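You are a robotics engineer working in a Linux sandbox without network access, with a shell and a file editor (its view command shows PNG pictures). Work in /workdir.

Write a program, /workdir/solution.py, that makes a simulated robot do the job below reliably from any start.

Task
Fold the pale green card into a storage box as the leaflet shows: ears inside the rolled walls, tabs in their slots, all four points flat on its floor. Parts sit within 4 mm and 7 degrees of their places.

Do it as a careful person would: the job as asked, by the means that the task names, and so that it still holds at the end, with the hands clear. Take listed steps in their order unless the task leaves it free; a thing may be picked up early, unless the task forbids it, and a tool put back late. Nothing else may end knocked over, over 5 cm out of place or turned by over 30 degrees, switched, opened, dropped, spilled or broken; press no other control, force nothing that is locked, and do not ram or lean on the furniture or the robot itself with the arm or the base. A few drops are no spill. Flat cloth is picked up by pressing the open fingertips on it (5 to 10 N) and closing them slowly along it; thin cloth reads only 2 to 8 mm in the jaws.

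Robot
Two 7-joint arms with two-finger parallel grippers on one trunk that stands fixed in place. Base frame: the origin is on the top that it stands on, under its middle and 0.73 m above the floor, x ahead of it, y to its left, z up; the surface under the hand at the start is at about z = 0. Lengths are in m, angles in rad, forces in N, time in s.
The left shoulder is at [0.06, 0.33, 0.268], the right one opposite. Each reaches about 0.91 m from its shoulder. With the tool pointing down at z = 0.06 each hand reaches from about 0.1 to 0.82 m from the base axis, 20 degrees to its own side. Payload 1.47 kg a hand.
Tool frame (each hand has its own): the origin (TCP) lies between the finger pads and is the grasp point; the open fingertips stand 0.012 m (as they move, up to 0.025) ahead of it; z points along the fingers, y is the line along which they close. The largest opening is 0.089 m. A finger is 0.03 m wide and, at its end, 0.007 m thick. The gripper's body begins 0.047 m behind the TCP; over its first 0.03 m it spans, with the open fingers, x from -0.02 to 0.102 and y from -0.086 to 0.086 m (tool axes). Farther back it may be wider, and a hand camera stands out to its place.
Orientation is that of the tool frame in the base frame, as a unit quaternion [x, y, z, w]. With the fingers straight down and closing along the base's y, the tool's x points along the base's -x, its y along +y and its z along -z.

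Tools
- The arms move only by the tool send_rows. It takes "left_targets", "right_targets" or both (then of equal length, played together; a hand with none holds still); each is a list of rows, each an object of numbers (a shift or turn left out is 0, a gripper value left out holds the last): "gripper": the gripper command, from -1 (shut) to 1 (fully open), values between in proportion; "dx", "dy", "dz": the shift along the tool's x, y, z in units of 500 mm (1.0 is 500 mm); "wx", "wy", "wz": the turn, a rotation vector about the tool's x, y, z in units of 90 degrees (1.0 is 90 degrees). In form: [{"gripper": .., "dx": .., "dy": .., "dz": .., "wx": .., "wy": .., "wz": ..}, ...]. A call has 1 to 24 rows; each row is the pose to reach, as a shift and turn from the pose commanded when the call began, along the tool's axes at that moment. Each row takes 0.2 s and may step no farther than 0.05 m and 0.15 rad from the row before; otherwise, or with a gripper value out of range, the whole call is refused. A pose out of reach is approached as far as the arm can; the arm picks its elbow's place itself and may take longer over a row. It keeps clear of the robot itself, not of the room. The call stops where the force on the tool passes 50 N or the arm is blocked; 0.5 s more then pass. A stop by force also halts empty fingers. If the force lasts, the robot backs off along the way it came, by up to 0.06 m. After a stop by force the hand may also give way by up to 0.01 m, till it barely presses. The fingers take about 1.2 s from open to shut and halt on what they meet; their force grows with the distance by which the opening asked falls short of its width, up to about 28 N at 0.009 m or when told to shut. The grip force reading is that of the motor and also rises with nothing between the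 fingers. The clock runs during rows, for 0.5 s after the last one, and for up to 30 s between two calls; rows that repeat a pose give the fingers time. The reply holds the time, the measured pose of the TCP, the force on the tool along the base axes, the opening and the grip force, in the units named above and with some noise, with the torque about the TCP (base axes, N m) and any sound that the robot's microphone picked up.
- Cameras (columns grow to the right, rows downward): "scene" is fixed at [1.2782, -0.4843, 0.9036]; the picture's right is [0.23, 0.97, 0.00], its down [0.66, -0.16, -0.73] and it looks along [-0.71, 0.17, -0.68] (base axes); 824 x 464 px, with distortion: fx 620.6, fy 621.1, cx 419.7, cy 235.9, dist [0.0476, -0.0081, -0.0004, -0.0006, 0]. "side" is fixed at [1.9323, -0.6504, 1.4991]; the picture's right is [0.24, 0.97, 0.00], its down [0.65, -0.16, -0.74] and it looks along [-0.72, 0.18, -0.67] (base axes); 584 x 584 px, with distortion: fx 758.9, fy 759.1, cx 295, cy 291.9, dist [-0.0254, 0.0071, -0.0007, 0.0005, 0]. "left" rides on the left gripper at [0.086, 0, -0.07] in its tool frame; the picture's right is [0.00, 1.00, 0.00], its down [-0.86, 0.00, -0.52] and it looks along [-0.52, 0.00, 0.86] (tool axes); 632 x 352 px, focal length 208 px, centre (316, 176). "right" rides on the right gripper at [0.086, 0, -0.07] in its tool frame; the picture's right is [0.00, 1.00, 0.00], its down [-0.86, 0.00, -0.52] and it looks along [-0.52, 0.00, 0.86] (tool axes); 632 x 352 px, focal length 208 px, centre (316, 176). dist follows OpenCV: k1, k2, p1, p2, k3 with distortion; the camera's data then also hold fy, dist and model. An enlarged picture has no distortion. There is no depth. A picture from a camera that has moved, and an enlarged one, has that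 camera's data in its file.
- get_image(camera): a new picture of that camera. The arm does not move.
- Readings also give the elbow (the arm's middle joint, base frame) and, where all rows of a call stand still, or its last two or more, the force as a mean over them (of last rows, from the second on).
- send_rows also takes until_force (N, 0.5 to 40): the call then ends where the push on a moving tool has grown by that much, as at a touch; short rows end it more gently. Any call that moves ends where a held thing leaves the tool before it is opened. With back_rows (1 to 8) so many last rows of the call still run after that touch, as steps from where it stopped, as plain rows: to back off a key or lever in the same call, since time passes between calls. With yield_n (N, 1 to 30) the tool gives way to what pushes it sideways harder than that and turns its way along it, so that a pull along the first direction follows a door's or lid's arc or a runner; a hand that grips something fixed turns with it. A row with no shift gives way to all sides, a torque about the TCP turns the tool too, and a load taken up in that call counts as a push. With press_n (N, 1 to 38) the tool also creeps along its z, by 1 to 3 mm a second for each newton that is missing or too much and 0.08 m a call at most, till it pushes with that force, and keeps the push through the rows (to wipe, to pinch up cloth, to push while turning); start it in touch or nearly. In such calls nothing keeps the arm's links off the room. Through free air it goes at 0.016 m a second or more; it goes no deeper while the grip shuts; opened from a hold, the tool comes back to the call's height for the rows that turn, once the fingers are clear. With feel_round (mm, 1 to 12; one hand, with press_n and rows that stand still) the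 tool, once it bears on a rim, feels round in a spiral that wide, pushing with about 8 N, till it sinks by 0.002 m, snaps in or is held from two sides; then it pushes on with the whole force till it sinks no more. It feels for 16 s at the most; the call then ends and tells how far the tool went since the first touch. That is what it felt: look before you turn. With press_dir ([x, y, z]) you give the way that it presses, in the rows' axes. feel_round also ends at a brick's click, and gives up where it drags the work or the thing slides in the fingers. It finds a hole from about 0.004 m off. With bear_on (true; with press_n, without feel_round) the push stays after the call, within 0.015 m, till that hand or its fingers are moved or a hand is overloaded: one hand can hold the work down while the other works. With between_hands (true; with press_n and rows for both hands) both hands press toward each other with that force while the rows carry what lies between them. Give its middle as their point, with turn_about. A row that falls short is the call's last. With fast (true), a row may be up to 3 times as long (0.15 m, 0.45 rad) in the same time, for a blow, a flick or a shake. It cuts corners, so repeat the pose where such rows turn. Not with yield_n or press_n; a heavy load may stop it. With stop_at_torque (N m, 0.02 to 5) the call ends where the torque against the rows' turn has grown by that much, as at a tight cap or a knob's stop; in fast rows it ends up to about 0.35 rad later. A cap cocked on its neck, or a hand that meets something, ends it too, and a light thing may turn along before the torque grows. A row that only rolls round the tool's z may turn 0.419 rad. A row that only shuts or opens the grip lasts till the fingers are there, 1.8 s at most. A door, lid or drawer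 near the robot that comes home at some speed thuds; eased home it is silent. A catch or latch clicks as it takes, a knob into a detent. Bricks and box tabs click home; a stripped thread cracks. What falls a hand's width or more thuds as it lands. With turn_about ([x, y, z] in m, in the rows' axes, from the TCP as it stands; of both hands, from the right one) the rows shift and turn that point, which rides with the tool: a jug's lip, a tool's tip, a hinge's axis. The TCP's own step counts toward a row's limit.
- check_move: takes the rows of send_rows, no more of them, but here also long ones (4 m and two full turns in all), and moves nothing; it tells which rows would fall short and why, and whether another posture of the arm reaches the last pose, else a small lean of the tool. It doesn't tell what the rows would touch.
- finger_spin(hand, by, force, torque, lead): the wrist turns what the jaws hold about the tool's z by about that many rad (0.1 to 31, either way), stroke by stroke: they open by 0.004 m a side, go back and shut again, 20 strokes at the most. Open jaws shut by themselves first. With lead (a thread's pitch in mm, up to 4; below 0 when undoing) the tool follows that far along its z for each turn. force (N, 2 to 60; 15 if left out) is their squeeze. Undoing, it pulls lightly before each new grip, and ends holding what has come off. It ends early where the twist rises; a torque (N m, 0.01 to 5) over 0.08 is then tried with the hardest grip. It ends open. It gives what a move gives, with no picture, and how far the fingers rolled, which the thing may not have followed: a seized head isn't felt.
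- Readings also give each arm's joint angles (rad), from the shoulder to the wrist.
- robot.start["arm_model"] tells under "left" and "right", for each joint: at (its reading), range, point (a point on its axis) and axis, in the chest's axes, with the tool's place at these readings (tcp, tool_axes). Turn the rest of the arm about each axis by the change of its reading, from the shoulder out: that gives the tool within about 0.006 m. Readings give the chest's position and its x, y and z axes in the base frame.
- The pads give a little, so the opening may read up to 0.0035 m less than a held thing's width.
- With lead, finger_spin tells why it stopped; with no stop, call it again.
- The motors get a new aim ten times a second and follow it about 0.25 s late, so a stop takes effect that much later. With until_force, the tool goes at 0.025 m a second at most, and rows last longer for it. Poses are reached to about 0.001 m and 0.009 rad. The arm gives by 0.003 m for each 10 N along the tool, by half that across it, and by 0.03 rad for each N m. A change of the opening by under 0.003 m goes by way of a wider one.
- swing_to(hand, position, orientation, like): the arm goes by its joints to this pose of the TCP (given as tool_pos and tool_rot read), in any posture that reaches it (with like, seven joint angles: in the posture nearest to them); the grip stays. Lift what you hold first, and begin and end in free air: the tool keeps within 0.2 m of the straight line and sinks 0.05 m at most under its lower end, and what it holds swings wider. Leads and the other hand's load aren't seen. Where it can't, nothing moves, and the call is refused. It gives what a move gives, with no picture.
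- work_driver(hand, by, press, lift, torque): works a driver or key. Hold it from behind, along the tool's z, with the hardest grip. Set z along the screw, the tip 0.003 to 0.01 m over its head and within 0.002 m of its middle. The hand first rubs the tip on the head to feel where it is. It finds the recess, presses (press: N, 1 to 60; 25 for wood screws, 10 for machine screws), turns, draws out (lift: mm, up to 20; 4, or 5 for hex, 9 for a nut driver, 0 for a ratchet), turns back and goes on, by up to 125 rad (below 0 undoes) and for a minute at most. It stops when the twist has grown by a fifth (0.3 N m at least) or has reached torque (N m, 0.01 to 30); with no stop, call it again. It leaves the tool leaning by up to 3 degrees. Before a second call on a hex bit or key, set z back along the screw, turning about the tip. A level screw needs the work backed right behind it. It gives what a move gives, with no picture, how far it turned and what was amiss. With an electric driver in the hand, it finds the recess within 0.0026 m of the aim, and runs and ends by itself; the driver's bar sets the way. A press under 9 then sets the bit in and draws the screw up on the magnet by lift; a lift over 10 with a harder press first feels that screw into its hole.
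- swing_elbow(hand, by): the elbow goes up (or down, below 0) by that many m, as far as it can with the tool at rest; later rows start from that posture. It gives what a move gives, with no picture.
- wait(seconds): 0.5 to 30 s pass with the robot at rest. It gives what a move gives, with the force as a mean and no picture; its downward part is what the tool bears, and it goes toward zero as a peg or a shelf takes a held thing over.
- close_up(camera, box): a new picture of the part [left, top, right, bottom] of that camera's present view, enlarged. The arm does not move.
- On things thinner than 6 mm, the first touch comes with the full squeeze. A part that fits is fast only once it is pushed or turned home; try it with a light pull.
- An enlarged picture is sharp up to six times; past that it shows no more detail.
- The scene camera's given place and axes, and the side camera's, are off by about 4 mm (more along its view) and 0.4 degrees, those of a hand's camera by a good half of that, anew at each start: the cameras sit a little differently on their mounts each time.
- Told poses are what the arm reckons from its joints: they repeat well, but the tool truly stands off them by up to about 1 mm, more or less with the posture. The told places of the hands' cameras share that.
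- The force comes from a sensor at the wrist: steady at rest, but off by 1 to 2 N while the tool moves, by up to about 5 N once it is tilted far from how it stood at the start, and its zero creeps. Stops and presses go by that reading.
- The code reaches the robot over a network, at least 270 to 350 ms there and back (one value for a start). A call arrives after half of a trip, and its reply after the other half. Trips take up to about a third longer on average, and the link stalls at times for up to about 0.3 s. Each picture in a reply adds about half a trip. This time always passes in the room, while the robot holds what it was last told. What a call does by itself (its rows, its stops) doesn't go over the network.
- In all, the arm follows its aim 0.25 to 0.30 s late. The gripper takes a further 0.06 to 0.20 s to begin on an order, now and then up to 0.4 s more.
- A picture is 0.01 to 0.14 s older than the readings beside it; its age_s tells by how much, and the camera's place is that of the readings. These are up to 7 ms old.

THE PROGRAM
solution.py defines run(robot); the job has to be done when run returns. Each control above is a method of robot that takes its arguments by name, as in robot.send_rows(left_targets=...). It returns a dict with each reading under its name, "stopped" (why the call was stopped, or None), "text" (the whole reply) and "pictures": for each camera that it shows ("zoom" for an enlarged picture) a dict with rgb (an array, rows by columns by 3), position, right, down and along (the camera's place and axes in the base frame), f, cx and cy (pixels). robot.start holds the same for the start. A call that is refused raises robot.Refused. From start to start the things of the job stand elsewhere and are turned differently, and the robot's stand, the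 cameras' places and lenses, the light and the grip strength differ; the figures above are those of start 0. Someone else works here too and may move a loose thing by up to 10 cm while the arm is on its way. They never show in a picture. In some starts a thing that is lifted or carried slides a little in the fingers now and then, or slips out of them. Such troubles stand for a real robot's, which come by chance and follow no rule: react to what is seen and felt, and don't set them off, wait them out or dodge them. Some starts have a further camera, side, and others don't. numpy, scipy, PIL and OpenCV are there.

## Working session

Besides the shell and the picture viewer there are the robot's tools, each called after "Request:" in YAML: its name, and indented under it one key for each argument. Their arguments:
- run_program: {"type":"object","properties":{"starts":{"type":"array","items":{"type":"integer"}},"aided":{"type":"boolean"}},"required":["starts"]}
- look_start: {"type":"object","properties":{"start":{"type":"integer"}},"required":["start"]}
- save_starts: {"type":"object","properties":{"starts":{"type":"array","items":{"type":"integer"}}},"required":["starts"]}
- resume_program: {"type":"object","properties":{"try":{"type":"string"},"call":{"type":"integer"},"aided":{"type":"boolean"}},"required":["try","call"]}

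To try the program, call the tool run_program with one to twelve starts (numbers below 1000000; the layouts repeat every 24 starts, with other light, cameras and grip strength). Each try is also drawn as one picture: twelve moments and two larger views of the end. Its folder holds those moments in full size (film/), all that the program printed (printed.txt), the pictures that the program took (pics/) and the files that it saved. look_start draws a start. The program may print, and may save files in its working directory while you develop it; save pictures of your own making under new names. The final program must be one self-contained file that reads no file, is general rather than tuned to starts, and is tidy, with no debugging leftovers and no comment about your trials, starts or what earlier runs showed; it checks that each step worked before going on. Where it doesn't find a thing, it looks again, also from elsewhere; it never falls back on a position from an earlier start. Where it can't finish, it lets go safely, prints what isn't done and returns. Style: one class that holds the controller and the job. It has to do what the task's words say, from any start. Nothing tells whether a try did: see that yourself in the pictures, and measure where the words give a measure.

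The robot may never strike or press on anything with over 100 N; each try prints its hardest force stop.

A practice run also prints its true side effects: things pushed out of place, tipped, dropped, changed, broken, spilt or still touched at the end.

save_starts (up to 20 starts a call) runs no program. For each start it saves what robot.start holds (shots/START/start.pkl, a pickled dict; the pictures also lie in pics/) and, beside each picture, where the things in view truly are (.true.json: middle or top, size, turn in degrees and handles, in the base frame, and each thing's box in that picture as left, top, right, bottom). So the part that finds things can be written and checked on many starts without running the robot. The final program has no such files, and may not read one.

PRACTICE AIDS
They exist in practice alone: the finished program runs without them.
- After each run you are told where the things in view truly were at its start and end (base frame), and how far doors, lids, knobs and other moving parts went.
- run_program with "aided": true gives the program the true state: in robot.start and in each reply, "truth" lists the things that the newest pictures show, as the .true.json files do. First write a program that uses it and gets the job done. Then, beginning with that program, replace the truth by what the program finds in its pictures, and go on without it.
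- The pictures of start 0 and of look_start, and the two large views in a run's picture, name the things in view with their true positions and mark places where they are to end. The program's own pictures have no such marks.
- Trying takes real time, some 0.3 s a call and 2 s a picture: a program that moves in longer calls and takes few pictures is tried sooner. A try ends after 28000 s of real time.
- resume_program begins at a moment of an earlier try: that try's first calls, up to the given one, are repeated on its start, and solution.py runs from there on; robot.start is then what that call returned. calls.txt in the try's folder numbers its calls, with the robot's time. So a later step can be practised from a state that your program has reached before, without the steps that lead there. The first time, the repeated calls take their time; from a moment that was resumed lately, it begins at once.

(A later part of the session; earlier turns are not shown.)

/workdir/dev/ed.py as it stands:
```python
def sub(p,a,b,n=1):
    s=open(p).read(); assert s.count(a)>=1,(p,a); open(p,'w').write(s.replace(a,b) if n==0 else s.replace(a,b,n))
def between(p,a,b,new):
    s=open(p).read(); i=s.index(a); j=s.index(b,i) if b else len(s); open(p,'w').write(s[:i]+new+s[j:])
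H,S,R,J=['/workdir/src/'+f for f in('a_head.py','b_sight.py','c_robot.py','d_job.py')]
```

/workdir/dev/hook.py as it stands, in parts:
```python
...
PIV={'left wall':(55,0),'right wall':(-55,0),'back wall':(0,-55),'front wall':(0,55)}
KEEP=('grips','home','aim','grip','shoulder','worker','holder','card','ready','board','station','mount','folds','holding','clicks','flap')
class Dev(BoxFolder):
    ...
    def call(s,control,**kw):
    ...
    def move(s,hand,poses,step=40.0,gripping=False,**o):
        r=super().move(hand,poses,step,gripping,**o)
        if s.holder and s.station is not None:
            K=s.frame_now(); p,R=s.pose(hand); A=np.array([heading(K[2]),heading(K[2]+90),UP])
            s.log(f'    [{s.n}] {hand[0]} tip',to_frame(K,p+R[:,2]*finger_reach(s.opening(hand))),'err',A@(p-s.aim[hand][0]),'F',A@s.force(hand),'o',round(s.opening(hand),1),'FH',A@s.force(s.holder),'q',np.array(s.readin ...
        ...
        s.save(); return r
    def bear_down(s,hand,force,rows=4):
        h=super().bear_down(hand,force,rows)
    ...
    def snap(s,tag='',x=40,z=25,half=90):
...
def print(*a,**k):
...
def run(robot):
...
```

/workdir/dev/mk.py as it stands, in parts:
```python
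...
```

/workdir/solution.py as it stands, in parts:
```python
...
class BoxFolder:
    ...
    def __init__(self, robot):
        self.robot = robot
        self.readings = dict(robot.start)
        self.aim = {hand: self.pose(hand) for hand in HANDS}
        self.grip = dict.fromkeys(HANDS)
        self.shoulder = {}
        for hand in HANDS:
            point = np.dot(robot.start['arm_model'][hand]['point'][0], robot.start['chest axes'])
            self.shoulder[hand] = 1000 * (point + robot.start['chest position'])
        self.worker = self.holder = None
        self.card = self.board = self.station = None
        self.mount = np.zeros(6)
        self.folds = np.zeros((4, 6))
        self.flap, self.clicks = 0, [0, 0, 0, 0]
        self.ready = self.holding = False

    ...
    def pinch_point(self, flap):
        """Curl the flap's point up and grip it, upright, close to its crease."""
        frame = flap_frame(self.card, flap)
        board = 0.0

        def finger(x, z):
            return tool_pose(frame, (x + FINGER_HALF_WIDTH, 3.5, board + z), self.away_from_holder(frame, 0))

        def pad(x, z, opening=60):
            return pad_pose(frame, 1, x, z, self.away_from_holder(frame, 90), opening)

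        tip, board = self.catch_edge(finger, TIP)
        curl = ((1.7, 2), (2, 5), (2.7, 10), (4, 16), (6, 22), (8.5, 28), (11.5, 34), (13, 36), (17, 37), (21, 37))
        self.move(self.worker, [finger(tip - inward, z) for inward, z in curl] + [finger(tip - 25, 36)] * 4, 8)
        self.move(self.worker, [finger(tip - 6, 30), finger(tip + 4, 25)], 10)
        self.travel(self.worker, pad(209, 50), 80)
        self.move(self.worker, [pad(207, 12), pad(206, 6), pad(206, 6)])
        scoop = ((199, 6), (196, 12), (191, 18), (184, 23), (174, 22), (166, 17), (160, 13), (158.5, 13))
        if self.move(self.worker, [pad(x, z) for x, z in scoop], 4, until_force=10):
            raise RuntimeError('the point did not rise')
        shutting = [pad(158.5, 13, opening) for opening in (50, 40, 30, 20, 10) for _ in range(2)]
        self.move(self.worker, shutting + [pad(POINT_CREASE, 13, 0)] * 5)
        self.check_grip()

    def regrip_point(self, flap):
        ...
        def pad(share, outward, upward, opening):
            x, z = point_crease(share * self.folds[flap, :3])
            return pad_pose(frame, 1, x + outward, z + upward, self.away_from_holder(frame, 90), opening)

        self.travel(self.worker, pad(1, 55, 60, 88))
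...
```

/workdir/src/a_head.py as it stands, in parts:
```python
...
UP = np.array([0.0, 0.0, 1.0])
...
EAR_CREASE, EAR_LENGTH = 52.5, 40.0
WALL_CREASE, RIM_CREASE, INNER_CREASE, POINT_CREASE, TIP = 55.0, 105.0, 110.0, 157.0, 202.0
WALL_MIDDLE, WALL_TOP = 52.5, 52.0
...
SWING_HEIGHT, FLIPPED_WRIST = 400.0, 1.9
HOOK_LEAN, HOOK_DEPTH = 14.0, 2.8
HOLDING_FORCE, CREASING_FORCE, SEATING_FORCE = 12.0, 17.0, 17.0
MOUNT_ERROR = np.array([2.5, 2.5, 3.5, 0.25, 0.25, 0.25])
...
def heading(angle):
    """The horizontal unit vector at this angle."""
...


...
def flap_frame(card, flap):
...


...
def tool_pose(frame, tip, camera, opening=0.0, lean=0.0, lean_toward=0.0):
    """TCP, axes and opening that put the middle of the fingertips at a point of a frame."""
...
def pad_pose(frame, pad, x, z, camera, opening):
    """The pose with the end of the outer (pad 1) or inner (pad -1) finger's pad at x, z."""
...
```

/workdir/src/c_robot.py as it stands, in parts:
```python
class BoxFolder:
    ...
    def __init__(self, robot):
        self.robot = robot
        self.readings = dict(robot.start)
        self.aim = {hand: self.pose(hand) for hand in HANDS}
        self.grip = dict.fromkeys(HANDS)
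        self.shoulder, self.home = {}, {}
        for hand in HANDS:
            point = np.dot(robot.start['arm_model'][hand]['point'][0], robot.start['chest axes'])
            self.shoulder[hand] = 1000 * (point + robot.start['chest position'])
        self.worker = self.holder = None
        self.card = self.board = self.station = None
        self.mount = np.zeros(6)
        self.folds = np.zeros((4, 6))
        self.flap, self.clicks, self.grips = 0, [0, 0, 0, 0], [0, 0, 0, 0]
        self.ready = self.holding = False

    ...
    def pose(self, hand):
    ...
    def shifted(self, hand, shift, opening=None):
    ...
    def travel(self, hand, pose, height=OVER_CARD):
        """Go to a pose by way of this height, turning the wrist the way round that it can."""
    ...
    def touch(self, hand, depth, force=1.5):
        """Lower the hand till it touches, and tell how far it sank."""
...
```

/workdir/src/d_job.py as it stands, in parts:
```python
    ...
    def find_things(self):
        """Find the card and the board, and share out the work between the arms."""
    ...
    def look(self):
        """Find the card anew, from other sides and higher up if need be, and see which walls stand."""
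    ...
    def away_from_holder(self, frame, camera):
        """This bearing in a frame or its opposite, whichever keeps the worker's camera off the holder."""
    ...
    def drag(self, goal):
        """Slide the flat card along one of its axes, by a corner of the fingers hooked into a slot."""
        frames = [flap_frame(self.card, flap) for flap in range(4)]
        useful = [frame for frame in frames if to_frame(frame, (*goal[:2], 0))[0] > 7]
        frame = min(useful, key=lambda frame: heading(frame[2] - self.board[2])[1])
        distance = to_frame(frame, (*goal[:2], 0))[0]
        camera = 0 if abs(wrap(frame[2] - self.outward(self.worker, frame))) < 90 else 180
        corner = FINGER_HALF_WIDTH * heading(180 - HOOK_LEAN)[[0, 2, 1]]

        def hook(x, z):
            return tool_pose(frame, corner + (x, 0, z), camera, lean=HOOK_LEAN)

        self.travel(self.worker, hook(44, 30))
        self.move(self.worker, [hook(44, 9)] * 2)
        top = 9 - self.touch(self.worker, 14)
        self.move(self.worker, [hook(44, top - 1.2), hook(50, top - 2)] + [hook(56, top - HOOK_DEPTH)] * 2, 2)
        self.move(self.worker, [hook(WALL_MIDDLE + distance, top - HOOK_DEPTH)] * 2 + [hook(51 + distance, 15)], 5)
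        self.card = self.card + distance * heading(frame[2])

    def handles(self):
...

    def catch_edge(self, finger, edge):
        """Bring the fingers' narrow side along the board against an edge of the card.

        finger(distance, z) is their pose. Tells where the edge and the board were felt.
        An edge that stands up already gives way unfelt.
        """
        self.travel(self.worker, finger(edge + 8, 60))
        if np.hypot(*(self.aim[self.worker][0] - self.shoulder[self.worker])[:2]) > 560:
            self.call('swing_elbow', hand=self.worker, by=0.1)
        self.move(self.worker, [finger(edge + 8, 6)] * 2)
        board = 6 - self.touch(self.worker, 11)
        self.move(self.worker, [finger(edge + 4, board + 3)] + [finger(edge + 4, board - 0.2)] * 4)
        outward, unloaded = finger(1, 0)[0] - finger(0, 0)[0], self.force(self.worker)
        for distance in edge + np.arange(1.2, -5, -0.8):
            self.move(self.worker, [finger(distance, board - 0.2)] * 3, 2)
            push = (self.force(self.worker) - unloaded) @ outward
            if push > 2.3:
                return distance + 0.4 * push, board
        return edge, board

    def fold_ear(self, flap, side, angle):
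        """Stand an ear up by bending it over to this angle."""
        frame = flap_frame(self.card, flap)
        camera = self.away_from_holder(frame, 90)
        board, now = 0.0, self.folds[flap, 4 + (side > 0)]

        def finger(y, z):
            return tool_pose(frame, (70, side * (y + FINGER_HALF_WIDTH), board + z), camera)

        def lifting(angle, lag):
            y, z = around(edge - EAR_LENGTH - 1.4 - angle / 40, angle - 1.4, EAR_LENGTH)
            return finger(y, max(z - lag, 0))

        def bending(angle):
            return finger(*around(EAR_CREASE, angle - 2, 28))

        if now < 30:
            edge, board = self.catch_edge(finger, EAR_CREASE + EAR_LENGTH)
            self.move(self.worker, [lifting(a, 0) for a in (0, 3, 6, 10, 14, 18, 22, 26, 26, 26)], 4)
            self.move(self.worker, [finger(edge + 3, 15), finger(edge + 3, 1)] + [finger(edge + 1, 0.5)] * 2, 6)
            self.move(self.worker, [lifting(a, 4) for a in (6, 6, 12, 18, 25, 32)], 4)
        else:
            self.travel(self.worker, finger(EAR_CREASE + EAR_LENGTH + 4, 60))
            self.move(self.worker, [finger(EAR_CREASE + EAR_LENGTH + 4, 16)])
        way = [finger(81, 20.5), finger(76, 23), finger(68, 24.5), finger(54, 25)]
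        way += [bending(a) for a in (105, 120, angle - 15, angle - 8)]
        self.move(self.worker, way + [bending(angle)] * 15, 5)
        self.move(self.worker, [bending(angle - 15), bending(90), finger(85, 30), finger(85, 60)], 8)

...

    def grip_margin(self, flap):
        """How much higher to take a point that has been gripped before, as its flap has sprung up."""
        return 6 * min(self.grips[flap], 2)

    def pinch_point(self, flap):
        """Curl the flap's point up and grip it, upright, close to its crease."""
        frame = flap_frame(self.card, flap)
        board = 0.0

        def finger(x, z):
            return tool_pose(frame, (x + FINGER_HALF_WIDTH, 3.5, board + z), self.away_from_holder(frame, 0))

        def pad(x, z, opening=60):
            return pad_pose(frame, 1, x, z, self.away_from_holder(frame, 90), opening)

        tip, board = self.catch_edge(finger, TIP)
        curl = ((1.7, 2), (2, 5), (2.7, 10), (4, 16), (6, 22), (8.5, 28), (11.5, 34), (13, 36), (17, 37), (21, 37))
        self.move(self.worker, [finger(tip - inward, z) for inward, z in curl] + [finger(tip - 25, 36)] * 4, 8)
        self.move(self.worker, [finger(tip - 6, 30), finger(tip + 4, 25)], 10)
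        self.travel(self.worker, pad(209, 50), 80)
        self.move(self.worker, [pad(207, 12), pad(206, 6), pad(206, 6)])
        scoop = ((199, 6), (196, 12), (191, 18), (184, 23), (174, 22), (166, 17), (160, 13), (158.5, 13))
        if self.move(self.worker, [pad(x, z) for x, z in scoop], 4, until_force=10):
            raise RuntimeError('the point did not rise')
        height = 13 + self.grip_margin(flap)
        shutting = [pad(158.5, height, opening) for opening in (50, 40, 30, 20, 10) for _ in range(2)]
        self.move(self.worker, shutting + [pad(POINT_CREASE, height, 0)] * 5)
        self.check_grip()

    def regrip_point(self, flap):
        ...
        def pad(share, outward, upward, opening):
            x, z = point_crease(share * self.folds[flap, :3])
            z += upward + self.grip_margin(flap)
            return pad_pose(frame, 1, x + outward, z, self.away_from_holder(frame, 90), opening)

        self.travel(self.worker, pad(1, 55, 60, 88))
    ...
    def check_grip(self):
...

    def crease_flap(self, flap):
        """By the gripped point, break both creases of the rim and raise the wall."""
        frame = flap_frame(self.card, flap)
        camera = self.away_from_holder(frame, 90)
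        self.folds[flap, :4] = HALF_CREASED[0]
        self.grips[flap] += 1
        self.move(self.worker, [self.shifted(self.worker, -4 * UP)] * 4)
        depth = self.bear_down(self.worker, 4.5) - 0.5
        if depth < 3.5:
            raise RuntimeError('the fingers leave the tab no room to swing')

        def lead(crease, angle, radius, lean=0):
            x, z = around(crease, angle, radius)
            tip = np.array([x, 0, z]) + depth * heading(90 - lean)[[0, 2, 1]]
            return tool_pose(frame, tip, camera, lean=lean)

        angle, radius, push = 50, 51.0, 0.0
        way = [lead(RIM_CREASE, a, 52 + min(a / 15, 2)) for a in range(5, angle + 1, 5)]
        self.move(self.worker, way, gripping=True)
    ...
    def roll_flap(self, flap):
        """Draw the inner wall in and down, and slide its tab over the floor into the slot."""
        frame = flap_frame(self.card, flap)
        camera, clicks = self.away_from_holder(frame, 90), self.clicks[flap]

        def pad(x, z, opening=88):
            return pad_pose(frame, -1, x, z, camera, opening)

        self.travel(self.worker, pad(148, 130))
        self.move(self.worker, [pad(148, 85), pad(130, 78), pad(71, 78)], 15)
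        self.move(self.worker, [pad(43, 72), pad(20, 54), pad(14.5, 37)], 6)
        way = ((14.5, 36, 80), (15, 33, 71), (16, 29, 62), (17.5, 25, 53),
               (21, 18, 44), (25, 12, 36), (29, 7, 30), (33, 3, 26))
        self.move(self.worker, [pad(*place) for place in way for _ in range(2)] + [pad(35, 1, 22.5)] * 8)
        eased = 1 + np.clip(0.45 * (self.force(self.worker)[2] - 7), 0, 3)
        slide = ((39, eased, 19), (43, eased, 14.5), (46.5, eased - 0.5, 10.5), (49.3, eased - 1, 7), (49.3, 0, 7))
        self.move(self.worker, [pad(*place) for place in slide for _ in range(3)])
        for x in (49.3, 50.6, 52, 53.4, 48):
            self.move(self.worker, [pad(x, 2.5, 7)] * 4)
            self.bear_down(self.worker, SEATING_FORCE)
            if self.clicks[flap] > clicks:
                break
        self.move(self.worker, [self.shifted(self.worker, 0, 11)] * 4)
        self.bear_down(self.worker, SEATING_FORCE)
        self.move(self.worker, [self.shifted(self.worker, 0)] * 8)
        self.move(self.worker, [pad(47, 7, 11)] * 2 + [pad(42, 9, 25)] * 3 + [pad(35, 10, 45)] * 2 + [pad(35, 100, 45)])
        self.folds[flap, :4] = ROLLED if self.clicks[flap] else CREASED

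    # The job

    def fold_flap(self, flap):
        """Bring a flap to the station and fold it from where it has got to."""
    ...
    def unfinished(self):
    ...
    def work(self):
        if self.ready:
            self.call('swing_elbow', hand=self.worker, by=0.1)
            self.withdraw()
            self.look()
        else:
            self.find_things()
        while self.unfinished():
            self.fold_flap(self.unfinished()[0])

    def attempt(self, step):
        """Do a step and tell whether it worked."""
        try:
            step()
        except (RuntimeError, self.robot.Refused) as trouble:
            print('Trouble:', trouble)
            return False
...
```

```bash
cd /workdir
python - <<'E'
exec(open('dev/ed.py').read())
# edge catch
between(J,"    def catch_edge(","    def fold_ear(",'''    def catch_edge(self, finger, edge):
        """Bring the fingers' narrow side along the board against an edge of the card.

        finger(distance, z) is their pose. Tells where the edge and the board were felt.
        Rubbing on the board pushes back about as hard as it bears up, and is discounted.
        An edge that stands up already gives way unfelt.
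        """
        self.travel(self.worker, finger(edge + 8, 60))
        if np.hypot(*(self.aim[self.worker][0] - self.shoulder[self.worker])[:2]) > 560:
            self.call('swing_elbow', hand=self.worker, by=0.1)
        self.move(self.worker, [finger(edge + 8, 6)] * 4)
        outward, unloaded = finger(1, 0)[0] - finger(0, 0)[0], self.force(self.worker)
        board = 6 - self.touch(self.worker, 11)
        self.move(self.worker, [finger(edge + 3.5, board + 3)] + [finger(edge + 3.5, board - 0.2)] * 2)
        for distance in edge + np.arange(2, -7, -0.8):
            self.move(self.worker, [finger(distance, board - 0.2)] * 3, 2)
            force = self.force(self.worker) - unloaded
            push = force @ outward - 0.9 * max(force[2], 0)
            if push > 1.9:
                return distance + 0.4 * push, board
        return edge, board

''')
sub(J,"board, now = 0.0, self.folds[flap, 4 + (side > 0)]","board = 0.0")
between(J,"        if now < 30:\n","        way = [finger(81, 20.5)",'''        edge, board = self.catch_edge(finger, EAR_CREASE + EAR_LENGTH)
        self.move(self.worker, [lifting(a, 0) for a in (0, 3, 6, 10, 14, 18, 22, 26, 26, 26)], 4)
        self.move(self.worker, [finger(edge + 3, 15), finger(edge + 3, 1)] + [finger(edge + 1, 0.5)] * 2, 6)
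        self.move(self.worker, [lifting(a, 4) for a in (6, 6, 12, 18, 25, 32)], 4)
''')
# grips
between(J,"    def grip_margin(","    def pinch_point(","")
sub(J,'''        height = 13 + self.grip_margin(flap)
        shutting = [pad(158.5, height, opening) for opening in (50, 40, 30, 20, 10) for _ in range(2)]
        self.move(self.worker, shutting + [pad(POINT_CREASE, height, 0)] * 5)
''','''        shutting = [pad(158.5, 13, opening) for opening in (50, 40, 30, 20, 10) for _ in range(2)]
        self.move(self.worker, shutting + [pad(POINT_CREASE, 13, 0)] * 5)
''')
sub(J,'''            z += upward + self.grip_margin(flap)
            return pad_pose(frame, 1, x + outward, z, self.away_from_holder(frame, 90), opening)
''','''            return pad_pose(frame, 1, x + outward, z + upward, self.away_from_holder(frame, 90), opening)
''')
sub(R,"self.flap, self.clicks, self.grips = 0, [0, 0, 0, 0], [0, 0, 0, 0]","self.flap, self.clicks = 0, [0, 0, 0, 0]")
sub(J,'''        self.grips[flap] += 1
        self.move(self.worker, [self.shifted(self.worker, -4 * UP)] * 4)
        depth = self.bear_down(self.worker, 4.5) - 0.5
        if depth < 3.5:
            raise RuntimeError('the fingers leave the tab no room to swing')
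''','''        depth = self.lay_flap_down()
''')
sub(J,"    def crease_flap(",'''    def lay_flap_down(self):
        """Press the gripped flap to the board and tell how far up its point the fingertips are.

        Fingers too near the crease leave the tab no room to swing, so they then slide up.
        """
        self.move(self.worker, [self.shifted(self.worker, -4 * UP)] * 4)
        for lift in (14, 20, 26, 26):
            depth = self.bear_down(self.worker, 4.5) - 0.5
            if depth > 3.5:
                return depth
            loosening = [self.shifted(self.worker, 0, 8)] * 4 + [self.shifted(self.worker, lift * UP)] * 2
            self.move(self.worker, loosening + [self.shifted(self.worker, lift * UP, 0)] * 5, 8)
            self.check_grip()
        raise RuntimeError('the fingers leave the tab no room to swing')

    def crease_flap(''')
# drag guard
sub(J,'''        self.move(self.worker, [hook(WALL_MIDDLE + distance, top - HOOK_DEPTH)] * 2 + [hook(51 + distance, 15)], 5)
        self.card = self.card + distance * heading(frame[2])
''','''        start = self.aim[self.worker][0]
        self.move(self.worker, [hook(WALL_MIDDLE + distance, top - HOOK_DEPTH)] * 2, 3, until_force=12)
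        self.card = self.card + (self.pose(self.worker)[0] - start + 3.5 * heading(frame[2])) * [1, 1, 0]
        self.move(self.worker, [self.shifted(self.worker, 18 * UP - 1.5 * heading(frame[2]))], 5)
''')
# second seat
sub(J,'''        self.move(self.worker, [self.shifted(self.worker, 0, 11)] * 4)
        self.bear_down(self.worker, SEATING_FORCE)
        self.move(self.worker, [self.shifted(self.worker, 0)] * 8)
''','''        if self.needs_seat(flap, clicks):
            self.move(self.worker, [self.shifted(self.worker, 0, 11)] * 4)
            self.bear_down(self.worker, SEATING_FORCE)
        self.move(self.worker, [self.shifted(self.worker, 0)] * 8)
''')
sub(J,"    # The job\n",'''    def needs_seat(self, flap, clicks):
        return flap % 2 or self.clicks[flap] == clicks

    def level_rim(self, flap):
        """Press a rolled wall's rim level with the fingertips across it, which sets its tab fully home."""
        frame = flap_frame(self.card, flap)

        def finger(height):
            return tool_pose(frame, (WALL_MIDDLE, 0, WALL_TOP + height), self.away_from_holder(frame, 0), lean=-RIM_SLOPE)

        self.travel(self.worker, finger(25), 110)
        self.move(self.worker, [finger(7)] * 2)
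        if abs(self.touch(self.worker, 12) - 7) > 4:
            raise RuntimeError('a rim is not where it should be')
        self.bear_down(self.worker, LEVELLING_FORCE)
        self.move(self.worker, [self.shifted(self.worker, 0)] * 10 + [finger(5), finger(25)], 10)

    # The job
''')
sub(J,'''            self.fold_flap(self.unfinished()[0])

''','''            self.fold_flap(self.unfinished()[0])
        for flap in range(4):
            self.level_rim(flap)
        self.look()
        if self.unfinished():
            raise RuntimeError('a wall does not stand with its tab in the slot')

''')
sub(H,"HOLDING_FORCE, CREASING_FORCE, SEATING_FORCE = 12.0, 17.0, 17.0","HOLDING_FORCE, CREASING_FORCE, SEATING_FORCE, LEVELLING_FORCE = 12.0, 17.0, 17.0, 22.0")
sub(H,"HOOK_LEAN, HOOK_DEPTH = 14.0, 2.8","HOOK_LEAN, HOOK_DEPTH, RIM_SLOPE = 14.0, 2.8, 3.0")
E
sed -i "s/KEEP=('grips',/KEEP=(/" dev/hook.py
cat > dev/m6.py <<'E'
LAY={0: (0.513, -0.325), 1: (0.385, 0.436), 2: (0.512, -0.332), 3: (0.519, -0.34), 4: (0.4, 0.457), 5: (0.525, -0.328), 6: (0.514, -0.325), 7: (0.515, -0.316), 8: (0.525, -0.328), 9: (0.417, 0.476), 10: (0.385, 0.438), 11: (0.499, -0.318), 12: (0.526, -0.318), 13: (0.401, 0.444), 14: (0.529, -0.314), 15: (0.52, -0.322), 16: (0.326, 0.427), 17: (0.567, -0.343), 18: (0.529, -0.325), 19: (0.367, 0.455), 20: (0.511, -0.322), 21: (0.532, -0.355), 22: (0.555, -0.271), 23: (0.38, 0.469)}

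SHIFT={23:(100,0),13:(0,-95),6:(0,-95)}
SLIP={4:'abcd',10:'cdef',12:'efab'}
SLOPE={23:3,13:0,6:6,4:3,10:6,12:0,9:3,22:3,1:6,16:0,3:3,17:6}
MISHAPS=8
def rims(s):
    c=s.call('get_image',camera='scene'); a=dict(s.seen); s.call('get_image',camera=s.worker); a.update(s.seen)
    return ' '.join(k[0]+':'+','.join('%.1f'%a[f'{k} {p}']['now'] if f'{k} {p}' in a else '?' for p in ('wall','rim','inner wall')) for k in ('left','right','back','front'))
def main(s):
    global RIM_SLOPE,LEVELLING_FORCE
    tr=s.robot.start['truth']; tr=tr.get('things',tr) if isinstance(tr,dict) else tr
    c=[t for t in tr if t['name']=='pale green storage box'][0]['centre']
    lay=min(LAY,key=lambda k:np.hypot(LAY[k][0]-c[0],LAY[k][1]-c[1])); print({'layout':lay})
    RIM_SLOPE=SLOPE.get(lay,3)
    if lay in SHIFT:
        s.find_things(); old=s.card.copy(); goal=old+SHIFT[lay][0]*heading(s.board[2])+SHIFT[lay][1]*heading(s.board[2]+90)
        for _ in range(2): s.attempt(lambda:s.drag(goal)); s.look()
        s.card=old
    if lay in SLIP:
        todo=dict(zip((0,2,1,3),SLIP[lay])); move=s.move
        def slipping(hand,poses,step=40.0,gripping=False,**o):
            k=todo.get(s.flap); n=len(poses); cut=None
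            if gripping and s.snapping and k:
                cut={('e',10):6,('a',10):10,('b',17):1,('c',17):17,('d',20):4,('f',20):6}.get((k,n))
            if cut is None: return move(hand,poses,step,gripping,**o)
            del todo[s.flap]; move(hand,poses[:cut],step,gripping,**o); move(hand,[s.shifted(hand,0,14)]*3+[s.shifted(hand,45*UP,14)])
            raise RuntimeError('SLIP '+k)
        s.move=slipping
    s.needs_seat=lambda flap,clicks: flap==1 or s.clicks[flap]==clicks
    level=s.level_rim; s.level_rim=lambda flap:None
    s.run()
    if s.unfinished(): return
    print('RIMS before',RIM_SLOPE,rims(s))
    for LEVELLING_FORCE in (15,22,30):
        for flap in range(4): s.attempt(lambda:level(flap))
        s.look(); print('RIMS',LEVELLING_FORCE,rims(s))
    s.snap('end',0,25,70)
E
python dev/mk.py dev dev/m6.py
```

```text
1113 lines
```

Request:
run_program:
  starts: [47,61,78,52,34,60,105,118,97,64,75,65]
  aided: true

```text
start 47: the program ran to its end; ended at 1362 s after 678 calls; force stops 0; side effects: none; picture: runs/063_start47/film.png
truly, at the start (base frame, m): pale green storage box middle [0.38, 0.469, 0.01], turned -91.0 degrees; pale green storage box left wall middle [0.381, 0.549, 0.01], turned to -0.0 degrees (shut 90.0, open 0.0); pale green storage box left rim middle [0.381, 0.577, 0.01], turned to -0.0 degrees (shut 90.0, open 0.0); pale green storage box left near ear middle [0.453, 0.548, 0.01], turned to -0.0 degrees (shut 90.0, open 0.0); pale green storage box back wall middle [0.46, 0.468, 0.01], turned to -0.0 degrees (shut 90.0, open 0.0); pale green storage box left far ear middle [0.309, 0.55, 0.01], turned to -0.0 degrees (shut 90.0, open 0.0); pale green storage box left inner wall middle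 [0.381, 0.603, 0.01], turned to -0.0 degrees (shut 90.0, open 0.0); pale green storage box front wall middle [0.3, 0.47, 0.01], turned to -0.0 degrees (shut 90.0, open 0.0); pale green storage box back rim middle [0.487, 0.468, 0.01], turned to -0.0 degrees (shut 90.0, open 0.0); pale green storage box right wall middle [0.379, 0.389, 0.01], turned to -0.0 degrees (shut 90.0, open 0.0); storage box board middle [0.437, 0.41, 0.005], turned -136.0 degrees; pale green storage box front rim middle [0.272, 0.471, 0.01], turned to -0.0 degrees (shut 90.0, open 0.0); pale green storage box back inner wall middle [0.514, 0.468, 0.01], turned to -0.0 degrees (shut 90.0, open 0.0); pale green storage box right far ear middle [0.451, 0.389, 0.01], turned to -0.0 degrees (shut 90.0, open 0.0); pale green storage box left point middle [0.382, 0.643, 0.01], turned to -0.0 degrees (shut -90.0, open 0.0); pale green storage box right near ear middle [0.307, 0.391, 0.01], turned to -0.0 degrees (shut 90.0, open 0.0)
truly, at the end (base frame, m): pale green storage box middle [0.374, 0.463, 0.01], turned -9.0 degrees; pale green storage box left rim middle [0.323, 0.471, 0.06], turned to 93.4 degrees (shut 90.0, open 0.0); pale green storage box front rim middle [0.366, 0.41, 0.06], turned to 91.9 degrees (shut 90.0, open 0.0); pale green storage box back rim middle [0.383, 0.515, 0.06], turned to 95.4 degrees (shut 90.0, open 0.0); pale green storage box right rim middle [0.427, 0.454, 0.06], turned to 95.9 degrees (shut 90.0, open 0.0); pale green storage box left inner wall middle [0.325, 0.471, 0.036], turned to 85.8 degrees (shut 90.0, open 0.0); pale green storage box left wall middle [0.32, 0.471, 0.035], turned to 91.1 degrees (shut 90.0, open 0.0); pale green storage box front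 inner wall middle [0.366, 0.413, 0.036], turned to 87.3 degrees (shut 90.0, open 0.0); pale green storage box left far ear middle [0.331, 0.416, 0.034], turned to 89.4 degrees (shut 90.0, open 0.0); pale green storage box front wall middle [0.365, 0.408, 0.035], turned to 89.4 degrees (shut 90.0, open 0.0); pale green storage box back inner wall middle [0.382, 0.512, 0.036], turned to 83.7 degrees (shut 90.0, open 0.0); pale green storage box left near ear middle [0.348, 0.52, 0.034], turned to 89.4 degrees (shut 90.0, open 0.0); pale green storage box back wall middle [0.383, 0.517, 0.035], turned to 89.4 degrees (shut 90.0, open 0.0); pale green storage box right inner wall middle [0.424, 0.455, 0.036], turned to 83.2 degrees (shut 90.0, open 0.0); pale green storage box right near ear middle [0.401, 0.405, 0.035], turned to 89.4 degrees (shut 90.0, open 0.0); pale green storage box right wall middle [0.429, 0.454, 0.035], turned to 89.3 degrees (shut 90.0, open 0.0)
truly, parts that move: pale green storage box left wall turns from 90 (shut) to 0 (open) degrees: -0 at the start, -0.6 to 92.3 on the way, 91.1 at the end; pale green storage box left rim turns from 90 (shut) to 0 (open) degrees: -0 at the start, -0.1 to 96.5 on the way, 93.4 at the end; pale green storage box left near ear turns from 90 (shut) to 0 (open) degrees: -0 at the start, -0 to 147.2 on the way, 89.4 at the end; pale green storage box back wall turns from 90 (shut) to 0 (open) degrees: -0 at the start, -0.3 to 90.3 on the way, 89.4 at the end; pale green storage box left far ear turns from 90 (shut) to 0 (open) degrees: -0 at the start, -0 to 136.4 on the way, 89.4 at the end; pale green storage box left inner wall turns from 90 (shut) to 0 (open) degrees: -0 at the start, -0 to 106.7 on the way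, 85.8 at the end; pale green storage box front wall turns from 90 (shut) to 0 (open) degrees: -0 at the start, -0.4 to 90.5 on the way, 89.4 at the end; pale green storage box back rim turns from 90 (shut) to 0 (open) degrees: -0 at the start, -0.1 to 95.5 on the way, 95.4 at the end
{'layout': 23}
The box is folded: all four walls stand and their tabs have clicked home.
RIMS before 3 l:88.2,90.8,88.4 r:88.2,91.8,87.4 b:89.4,89.4,89.8 f:89.4,84.7,94.4
RIMS 15 l:89.3,95.2,84.0 r:88.3,96.9,82.3 b:89.4,90.0,89.1 f:89.4,87.4,91.8
RIMS 22 l:91.2,93.4,85.8 r:88.5,96.7,82.5 b:89.4,91.8,87.3 f:89.4,89.6,89.6
Trouble: the left hand felt nothing under it
RIMS 30 l:91.1,93.4,85.8 r:89.3,95.9,83.2 b:89.4,95.4,83.7 f:89.4,91.9,87.3
END 678 l:91,93,86,?,89,89 r:89,96,83,?,89,? b:89,95,84,? f:89,92,87,? [88. 88. 88. 88.]

start 61: the program ran to its end; ended at 1418 s after 688 calls; force stops 0; side effects: none; picture: runs/063_start61/film.png
truly, at the start (base frame, m): pale green storage box middle [0.401, 0.444, 0.01], turned -93.0 degrees; pale green storage box back wall middle [0.481, 0.44, 0.01], turned to -0.0 degrees (shut 90.0, open 0.0); pale green storage box left wall middle [0.405, 0.524, 0.01], turned to -0.0 degrees (shut 90.0, open 0.0); pale green storage box right wall middle [0.397, 0.364, 0.01], turned to -0.0 degrees (shut 90.0, open 0.0); pale green storage box front wall middle [0.321, 0.448, 0.01], turned to -0.0 degrees (shut 90.0, open 0.0); storage box board middle [0.456, 0.383, 0.005], turned -138.0 degrees; pale green storage box left near ear middle [0.476, 0.519, 0.01], turned to -0.0 degrees (shut 90.0, open 0.0); pale green storage box back rim middle [0.508, 0.438, 0.01], turned to -0.0 degrees (shut 90.0, open 0.0); pale green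 storage box left rim middle [0.406, 0.551, 0.01], turned to -0.0 degrees (shut 90.0, open 0.0); pale green storage box right far ear middle [0.469, 0.361, 0.01], turned to -0.0 degrees (shut 90.0, open 0.0); pale green storage box left far ear middle [0.333, 0.527, 0.01], turned to -0.0 degrees (shut 90.0, open 0.0); pale green storage box right rim middle [0.395, 0.336, 0.01], turned to -0.0 degrees (shut 90.0, open 0.0); pale green storage box front rim middle [0.293, 0.449, 0.01], turned to -0.0 degrees (shut 90.0, open 0.0); pale green storage box right near ear middle [0.325, 0.368, 0.01], turned to -0.0 degrees (shut 90.0, open 0.0); pale green storage box back inner wall middle [0.534, 0.437, 0.01], turned to -0.0 degrees (shut 90.0, open 0.0); pale green storage box left inner wall middle [0.407, 0.577, 0.01], turned to -0.0 degrees (shut 90.0, open 0.0)
truly, at the end (base frame, m): pale green storage box middle [0.389, 0.439, 0.01], turned -5.0 degrees; pale green storage box left rim middle [0.338, 0.443, 0.06], turned to 93.0 degrees (shut 90.0, open 0.0); pale green storage box front rim middle [0.384, 0.386, 0.06], turned to 93.5 degrees (shut 90.0, open 0.0); pale green storage box back rim middle [0.394, 0.491, 0.06], turned to 94.3 degrees (shut 90.0, open 0.0); pale green storage box right rim middle [0.442, 0.434, 0.06], turned to 96.1 degrees (shut 90.0, open 0.0); pale green storage box left inner wall middle [0.34, 0.443, 0.036], turned to 86.1 degrees (shut 90.0, open 0.0); pale green storage box left wall middle [0.335, 0.444, 0.035], turned to 91.2 degrees (shut 90.0, open 0.0); pale green storage box front inner wall middle [0.384, 0.389, 0.036], turned to 85.7 degrees (shut 90.0, open 0.0); pale green storage box left far ear middle [0.349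, 0.389, 0.034], turned to 89.4 degrees (shut 90.0, open 0.0); pale green storage box front wall middle [0.384, 0.384, 0.035], turned to 89.4 degrees (shut 90.0, open 0.0); pale green storage box back inner wall middle [0.394, 0.489, 0.036], turned to 84.9 degrees (shut 90.0, open 0.0); pale green storage box left near ear middle [0.359, 0.494, 0.034], turned to 89.4 degrees (shut 90.0, open 0.0); pale green storage box back wall middle [0.394, 0.494, 0.035], turned to 89.4 degrees (shut 90.0, open 0.0); pale green storage box right inner wall middle [0.439, 0.434, 0.036], turned to 83.0 degrees (shut 90.0, open 0.0); pale green storage box right near ear middle [0.42, 0.383, 0.035], turned to 89.4 degrees (shut 90.0, open 0.0); pale green storage box right wall middle [0.444, 0.434, 0.035], turned to 89.1 degrees (shut 90.0, open 0.0)
truly, parts that move: pale green storage box back wall turns from 90 (shut) to 0 (open) degrees: -0 at the start, -0.3 to 90.2 on the way, 89.4 at the end; pale green storage box left wall turns from 90 (shut) to 0 (open) degrees: -0 at the start, -0.3 to 92.3 on the way, 91.2 at the end; pale green storage box right wall turns from 90 (shut) to 0 (open) degrees: -0 at the start, -0.3 to 92.2 on the way, 89.1 at the end; pale green storage box front wall turns from 90 (shut) to 0 (open) degrees: -0 at the start, -0.3 to 90.6 on the way, 89.4 at the end; pale green storage box left near ear turns from 90 (shut) to 0 (open) degrees: -0 at the start, -0 to 142.8 on the way, 89.4 at the end; pale green storage box back rim turns from 90 (shut) to 0 (open) degrees: -0 at the start, -0.1 to 95 on the way, 94.3 at the end; pale green storage box left rim turns from 90 (shut) to 0 (open) degrees: -0 at the start, -0.1 to 95.4 on the way, 93 at the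 end; pale green storage box right far ear turns from 90 (shut) to 0 (open) degrees: -0 at the start, -0.1 to 148.8 on the way, 89.4 at the end
{'layout': 13}
The box is folded: all four walls stand and their tabs have clicked home.
RIMS before 0 l:89.1,91.1,88.0 r:89.1,91.0,88.1 b:89.4,93.3,85.8 f:89.4,94.3,84.8
RIMS 15 l:90.8,91.3,87.9 r:89.0,94.0,85.2 b:89.4,93.3,85.9 f:89.4,94.3,84.9
RIMS 22 l:91.3,93.0,86.2 r:89.0,96.2,82.9 b:89.4,93.8,85.4 f:89.4,93.9,85.3
Trouble: the left hand felt nothing under it
RIMS 30 l:91.2,93.0,86.1 r:89.1,96.1,83.0 b:89.4,94.3,84.9 f:89.4,93.5,85.7
END 688 l:91,93,86,?,89,89 r:89,96,83,?,89,? b:89,94,85,? f:89,94,86,? [88. 88. 88. 88.]

start 78: the program ran to its end; ended at 1245 s after 622 calls; force stops 0; side effects: none; picture: runs/063_start78/film.png
truly, at the start (base frame, m): pale green storage box middle [0.514, -0.326, 0.01], turned -177.0 degrees; storage box leaflet middle [0.348, -0.511, 0.142], turned 138.0 degrees; pale green storage box right far ear middle [0.438, -0.402, 0.01], turned to -0.0 degrees (shut 90.0, open 0.0); pale green storage box back point middle [0.524, -0.499, 0.01], turned to -0.0 degrees (shut -90.0, open 0.0); pale green storage box back inner wall middle [0.521, -0.459, 0.01], turned to -0.0 degrees (shut 90.0, open 0.0); pale green storage box back rim middle [0.52, -0.433, 0.01], turned to -0.0 degrees (shut 90.0, open 0.0); storage box board middle [0.459, -0.387, 0.005], turned 138.0 degrees; pale green storage box back wall middle [0.518, -0.406, 0.01], turned to -0.0 degrees (shut 90.0, open 0.0); pale green storage box right inner wall middle [0.38, -0.333, 0.01], turned to -0.0 degrees (shut 90.0, open 0.0); pale green storage box right rim middle [0.406, -0.332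, 0.01], turned to -0.0 degrees (shut 90.0, open 0.0); pale green storage box right wall middle [0.434, -0.33, 0.01], turned to -0.0 degrees (shut 90.0, open 0.0); pale green storage box right point middle [0.34, -0.336, 0.01], turned to -0.0 degrees (shut -90.0, open 0.0); pale green storage box front point middle [0.504, -0.152, 0.01], turned to -0.0 degrees (shut -90.0, open 0.0); pale green storage box front inner wall middle [0.506, -0.192, 0.01], turned to -0.0 degrees (shut 90.0, open 0.0); pale green storage box left near ear middle [0.597, -0.393, 0.01], turned to -0.0 degrees (shut 90.0, open 0.0); pale green storage box front rim middle [0.507, -0.218, 0.01], turned to -0.0 degrees (shut 90.0, open 0.0)
truly, at the end (base frame, m): pale green storage box middle [0.462, -0.234, 0.01], turned -88.0 degrees; pale green storage box front rim middle [0.409, -0.236, 0.06], turned to 92.6 degrees (shut 90.0, open 0.0); pale green storage box right rim middle [0.463, -0.288, 0.06], turned to 96.1 degrees (shut 90.0, open 0.0); pale green storage box left rim middle [0.46, -0.181, 0.06], turned to 96.1 degrees (shut 90.0, open 0.0); pale green storage box back rim middle [0.515, -0.233, 0.06], turned to 92.7 degrees (shut 90.0, open 0.0); pale green storage box front inner wall middle [0.412, -0.235, 0.036], turned to 86.6 degrees (shut 90.0, open 0.0); pale green storage box front wall middle [0.406, -0.236, 0.035], turned to 89.4 degrees (shut 90.0, open 0.0); pale green storage box right near ear middle [0.41, -0.272, 0.035], turned to 89.4 degrees (shut 90.0, open 0.0); pale green storage box right inner wall middle [0.463, -0.284, 0.036], turned to 83.0 degrees (shut 90.0, open 0.0); pale green storage box left far ear middle [0.408, -0.199, 0.035], turned to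 89.4 degrees (shut 90.0, open 0.0); pale green storage box left inner wall middle [0.46, -0.184, 0.036], turned to 83.0 degrees (shut 90.0, open 0.0); pale green storage box right wall middle [0.463, -0.29, 0.035], turned to 89.0 degrees (shut 90.0, open 0.0); pale green storage box left wall middle [0.46, -0.179, 0.035], turned to 89.0 degrees (shut 90.0, open 0.0); pale green storage box back inner wall middle [0.512, -0.233, 0.036], turned to 86.4 degrees (shut 90.0, open 0.0); pale green storage box back wall middle [0.517, -0.233, 0.035], turned to 89.4 degrees (shut 90.0, open 0.0); pale green storage box right far ear middle [0.515, -0.269, 0.035], turned to 89.4 degrees (shut 90.0, open 0.0)
truly, parts that move: pale green storage box right far ear turns from 90 (shut) to 0 (open) degrees: -0 at the start, -0 to 142.3 on the way, 89.4 at the end; pale green storage box back point turns from -90 (shut) to 0 (open) degrees: -0 at the start, -123.4 to 89.9 on the way, -88.2 at the end; pale green storage box back inner wall turns from 90 (shut) to 0 (open) degrees: -0 at the start, -0.1 to 119.9 on the way, 86.4 at the end; pale green storage box back rim turns from 90 (shut) to 0 (open) degrees: -0 at the start, -0.2 to 94.3 on the way, 92.7 at the end; pale green storage box back wall turns from 90 (shut) to 0 (open) degrees: -0 at the start, -0.3 to 90 on the way, 89.4 at the end; pale green storage box right inner wall turns from 90 (shut) to 0 (open) degrees: -0 at the start, -0 to 100.4 on the way, 83 at the end; pale green storage box right rim turns from 90 (shut) to 0 (open) degrees: -0 at the start, -0.2 to 96.8 on the way, 96.1 at the end; pale green storage box right wall turns from 90 (shut) to 0 (open) degrees: -0 at the start, -0.3 to 92.2 on the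 way, 89 at the end
{'layout': 6}
The box is folded: all four walls stand and their tabs have clicked home.
RIMS before 6 l:88.7,92.1,87.1 r:88.7,92.6,86.6 b:89.4,92.1,87.1 f:89.4,91.5,87.6
RIMS 15 l:88.7,96.3,82.8 r:88.7,96.3,82.9 b:89.4,92.1,87.1 f:89.4,91.5,87.7
RIMS 22 l:88.8,96.3,82.8 r:88.8,96.3,82.8 b:89.4,92.7,86.4 f:89.4,91.7,87.5
Trouble: the right hand felt nothing under it
RIMS 30 l:89.0,96.1,83.0 r:89.0,96.1,83.0 b:89.4,92.7,86.4 f:89.4,92.6,86.6
END 622 l:89,96,83,?,?,89 r:89,96,83,?,89,89 b:89,93,86,? f:89,93,87,? [88. 88. 88. 88.]

start 52: the program ran to its end; ended at 1297 s after 645 calls; force stops 0; side effects: none; picture: runs/063_start52/film.png
truly, at the start (base frame, m): pale green storage box middle [0.4, 0.457, 0.01], turned -93.0 degrees; pale green storage box right wall middle [0.395, 0.377, 0.01], turned to -0.0 degrees (shut 90.0, open 0.0); pale green storage box back wall middle [0.48, 0.453, 0.01], turned to -0.0 degrees (shut 90.0, open 0.0); storage box leaflet middle [0.565, 0.272, 0.142], turned -138.0 degrees; pale green storage box front wall middle [0.32, 0.462, 0.01], turned to -0.0 degrees (shut 90.0, open 0.0); storage box board middle [0.455, 0.396, 0.005], turned -138.0 degrees; pale green storage box right far ear middle [0.467, 0.374, 0.01], turned to -0.0 degrees (shut 90.0, open 0.0); pale green storage box right rim middle [0.394, 0.35, 0.01], turned to -0.0 degrees (shut 90.0, open 0.0); pale green storage box left wall middle [0.405, 0.537, 0.01], turned to -0.0 degrees (shut 90.0, open 0.0); pale green storage box right near ear middle [0.324, 0.382, 0.01], turned to -0.0 degrees (shut 90.0, open 0.0); pale green storage box back rim middle [0.507, 0.451, 0.01], turned to -0.0 degrees (shut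 90.0, open 0.0); pale green storage box left near ear middle [0.477, 0.533, 0.01], turned to -0.0 degrees (shut 90.0, open 0.0); pale green storage box front rim middle [0.293, 0.464, 0.01], turned to -0.0 degrees (shut 90.0, open 0.0); pale green storage box right inner wall middle [0.392, 0.324, 0.01], turned to -0.0 degrees (shut 90.0, open 0.0); pale green storage box left rim middle [0.406, 0.565, 0.01], turned to -0.0 degrees (shut 90.0, open 0.0); pale green storage box left far ear middle [0.333, 0.541, 0.01], turned to -0.0 degrees (shut 90.0, open 0.0)
truly, at the end (base frame, m): pale green storage box middle [0.371, 0.455, 0.01], turned -177.0 degrees; pale green storage box front point middle [0.362, 0.602, 0.044], turned to 89.8 degrees (shut -90.0, open 0.0); pale green storage box front inner wall middle [0.363, 0.586, 0.02], turned to 17.0 degrees (shut 90.0, open 0.0); pale green storage box front rim middle [0.365, 0.562, 0.01], turned to 6.4 degrees (shut 90.0, open 0.0); pale green storage box left far ear middle [0.404, 0.512, 0.036], turned to 82.3 degrees (shut 90.0, open 0.0); pale green storage box right near ear middle [0.331, 0.507, 0.035], turned to 82.1 degrees (shut 90.0, open 0.0); pale green storage box front wall middle [0.366, 0.535, 0.01], turned to -0.9 degrees (shut 90.0, open 0.0); pale green storage box left rim middle [0.425, 0.458, 0.06], turned to 90.3 degrees (shut 90.0, open 0.0); pale green storage box right rim middle [0.317, 0.451, 0.06], turned to 94.1 degrees (shut 90.0, open 0.0); pale green storage box left inner wall middle [0.422, 0.457, 0.037], turned to 88.9 degrees (shut 90.0, open 0.0); pale green storage box right inner wall middle [0.32, 0.451, 0.036], turned to 85.0 degrees (shut 90.0, open 0.0); pale green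 storage box left wall middle [0.427, 0.458, 0.035], turned to 88.1 degrees (shut 90.0, open 0.0); pale green storage box right wall middle [0.315, 0.451, 0.035], turned to 88.4 degrees (shut 90.0, open 0.0); pale green storage box left point middle [0.404, 0.457, 0.013], turned to -86.5 degrees (shut -90.0, open 0.0); pale green storage box right point middle [0.338, 0.453, 0.012], turned to -87.3 degrees (shut -90.0, open 0.0); pale green storage box left near ear middle [0.411, 0.401, 0.035], turned to 81.2 degrees (shut 90.0, open 0.0)
truly, parts that move: pale green storage box right wall turns from 90 (shut) to 0 (open) degrees: -0 at the start, -0.3 to 92.2 on the way, 88.4 at the end; pale green storage box back wall turns from 90 (shut) to 0 (open) degrees: -0 at the start, -0 to 2.5 on the way, 0.6 at the end; pale green storage box front wall turns from 90 (shut) to 0 (open) degrees: -0 at the start, -4.8 to 6 on the way, -0.9 at the end; pale green storage box right far ear turns from 90 (shut) to 0 (open) degrees: -0 at the start, -0 to 145.4 on the way, 82.5 at the end; pale green storage box right rim turns from 90 (shut) to 0 (open) degrees: -0 at the start, -0.1 to 94.9 on the way, 94.1 at the end; pale green storage box left wall turns from 90 (shut) to 0 (open) degrees: -0 at the start, -0.3 to 92.2 on the way, 88.1 at the end; pale green storage box right near ear turns from 90 (shut) to 0 (open) degrees: -0 at the start, -0 to 144.9 on the way, 82.1 at the end; pale green storage box back rim turns from 90 (shut) to 0 (open) degrees: -0 at the start, -0 to -0 on the way, 0 at the end
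{'layout': 4}
[79] !! crease_flap: SLIP a
[79] !! fold_flap: SLIP a
Trouble: SLIP a
[304] !! crease_flap: SLIP b
[304] !! fold_flap: SLIP b
Trouble: SLIP b
[412] !! crease_flap: SLIP c
[412] !! fold_flap: SLIP c
Trouble: SLIP c
[492] !! crease_flap: the left hand felt nothing under it
[492] !! fold_flap: the left hand felt nothing under it
Trouble: the left hand felt nothing under it
[534] !! pinch_point: the card is not between the fingers
[534] !! fold_flap: the card is not between the fingers
Trouble: the card is not between the fingers
[576] !! pinch_point: the card is not between the fingers
[576] !! fold_flap: the card is not between the fingers
Trouble: the card is not between the fingers
[598] !! regrip_point: the left arm fell short of its aim (stopped in row 11 (left hand): the held thing left the tool; the commanded pose is now the measured one)
[598] !! fold_flap: the left arm fell short of its aim (stopped in row 11 (left hand): the held thing left the tool; the commanded pose is now the measured one)
Trouble: the left arm fell short of its aim (stopped in row 11 (left hand): the held thing left the tool; the commanded pose is now the measured one)
[640] !! pinch_point: the card is not between the fingers
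[640] !! fold_flap: the card is not between the fingers
Trouble: the card is not between the fingers
Not done: plain wall, plain wall
END 645 l:88,90,89,-86,81,82 r:88,94,85,-87,82,? f:-1,6,17,90 [88.  1. 88.  0.]

start 34: the program ran to its end; ended at 1860 s after 904 calls; force stops 0; side effects: none; picture: runs/063_start34/film.png
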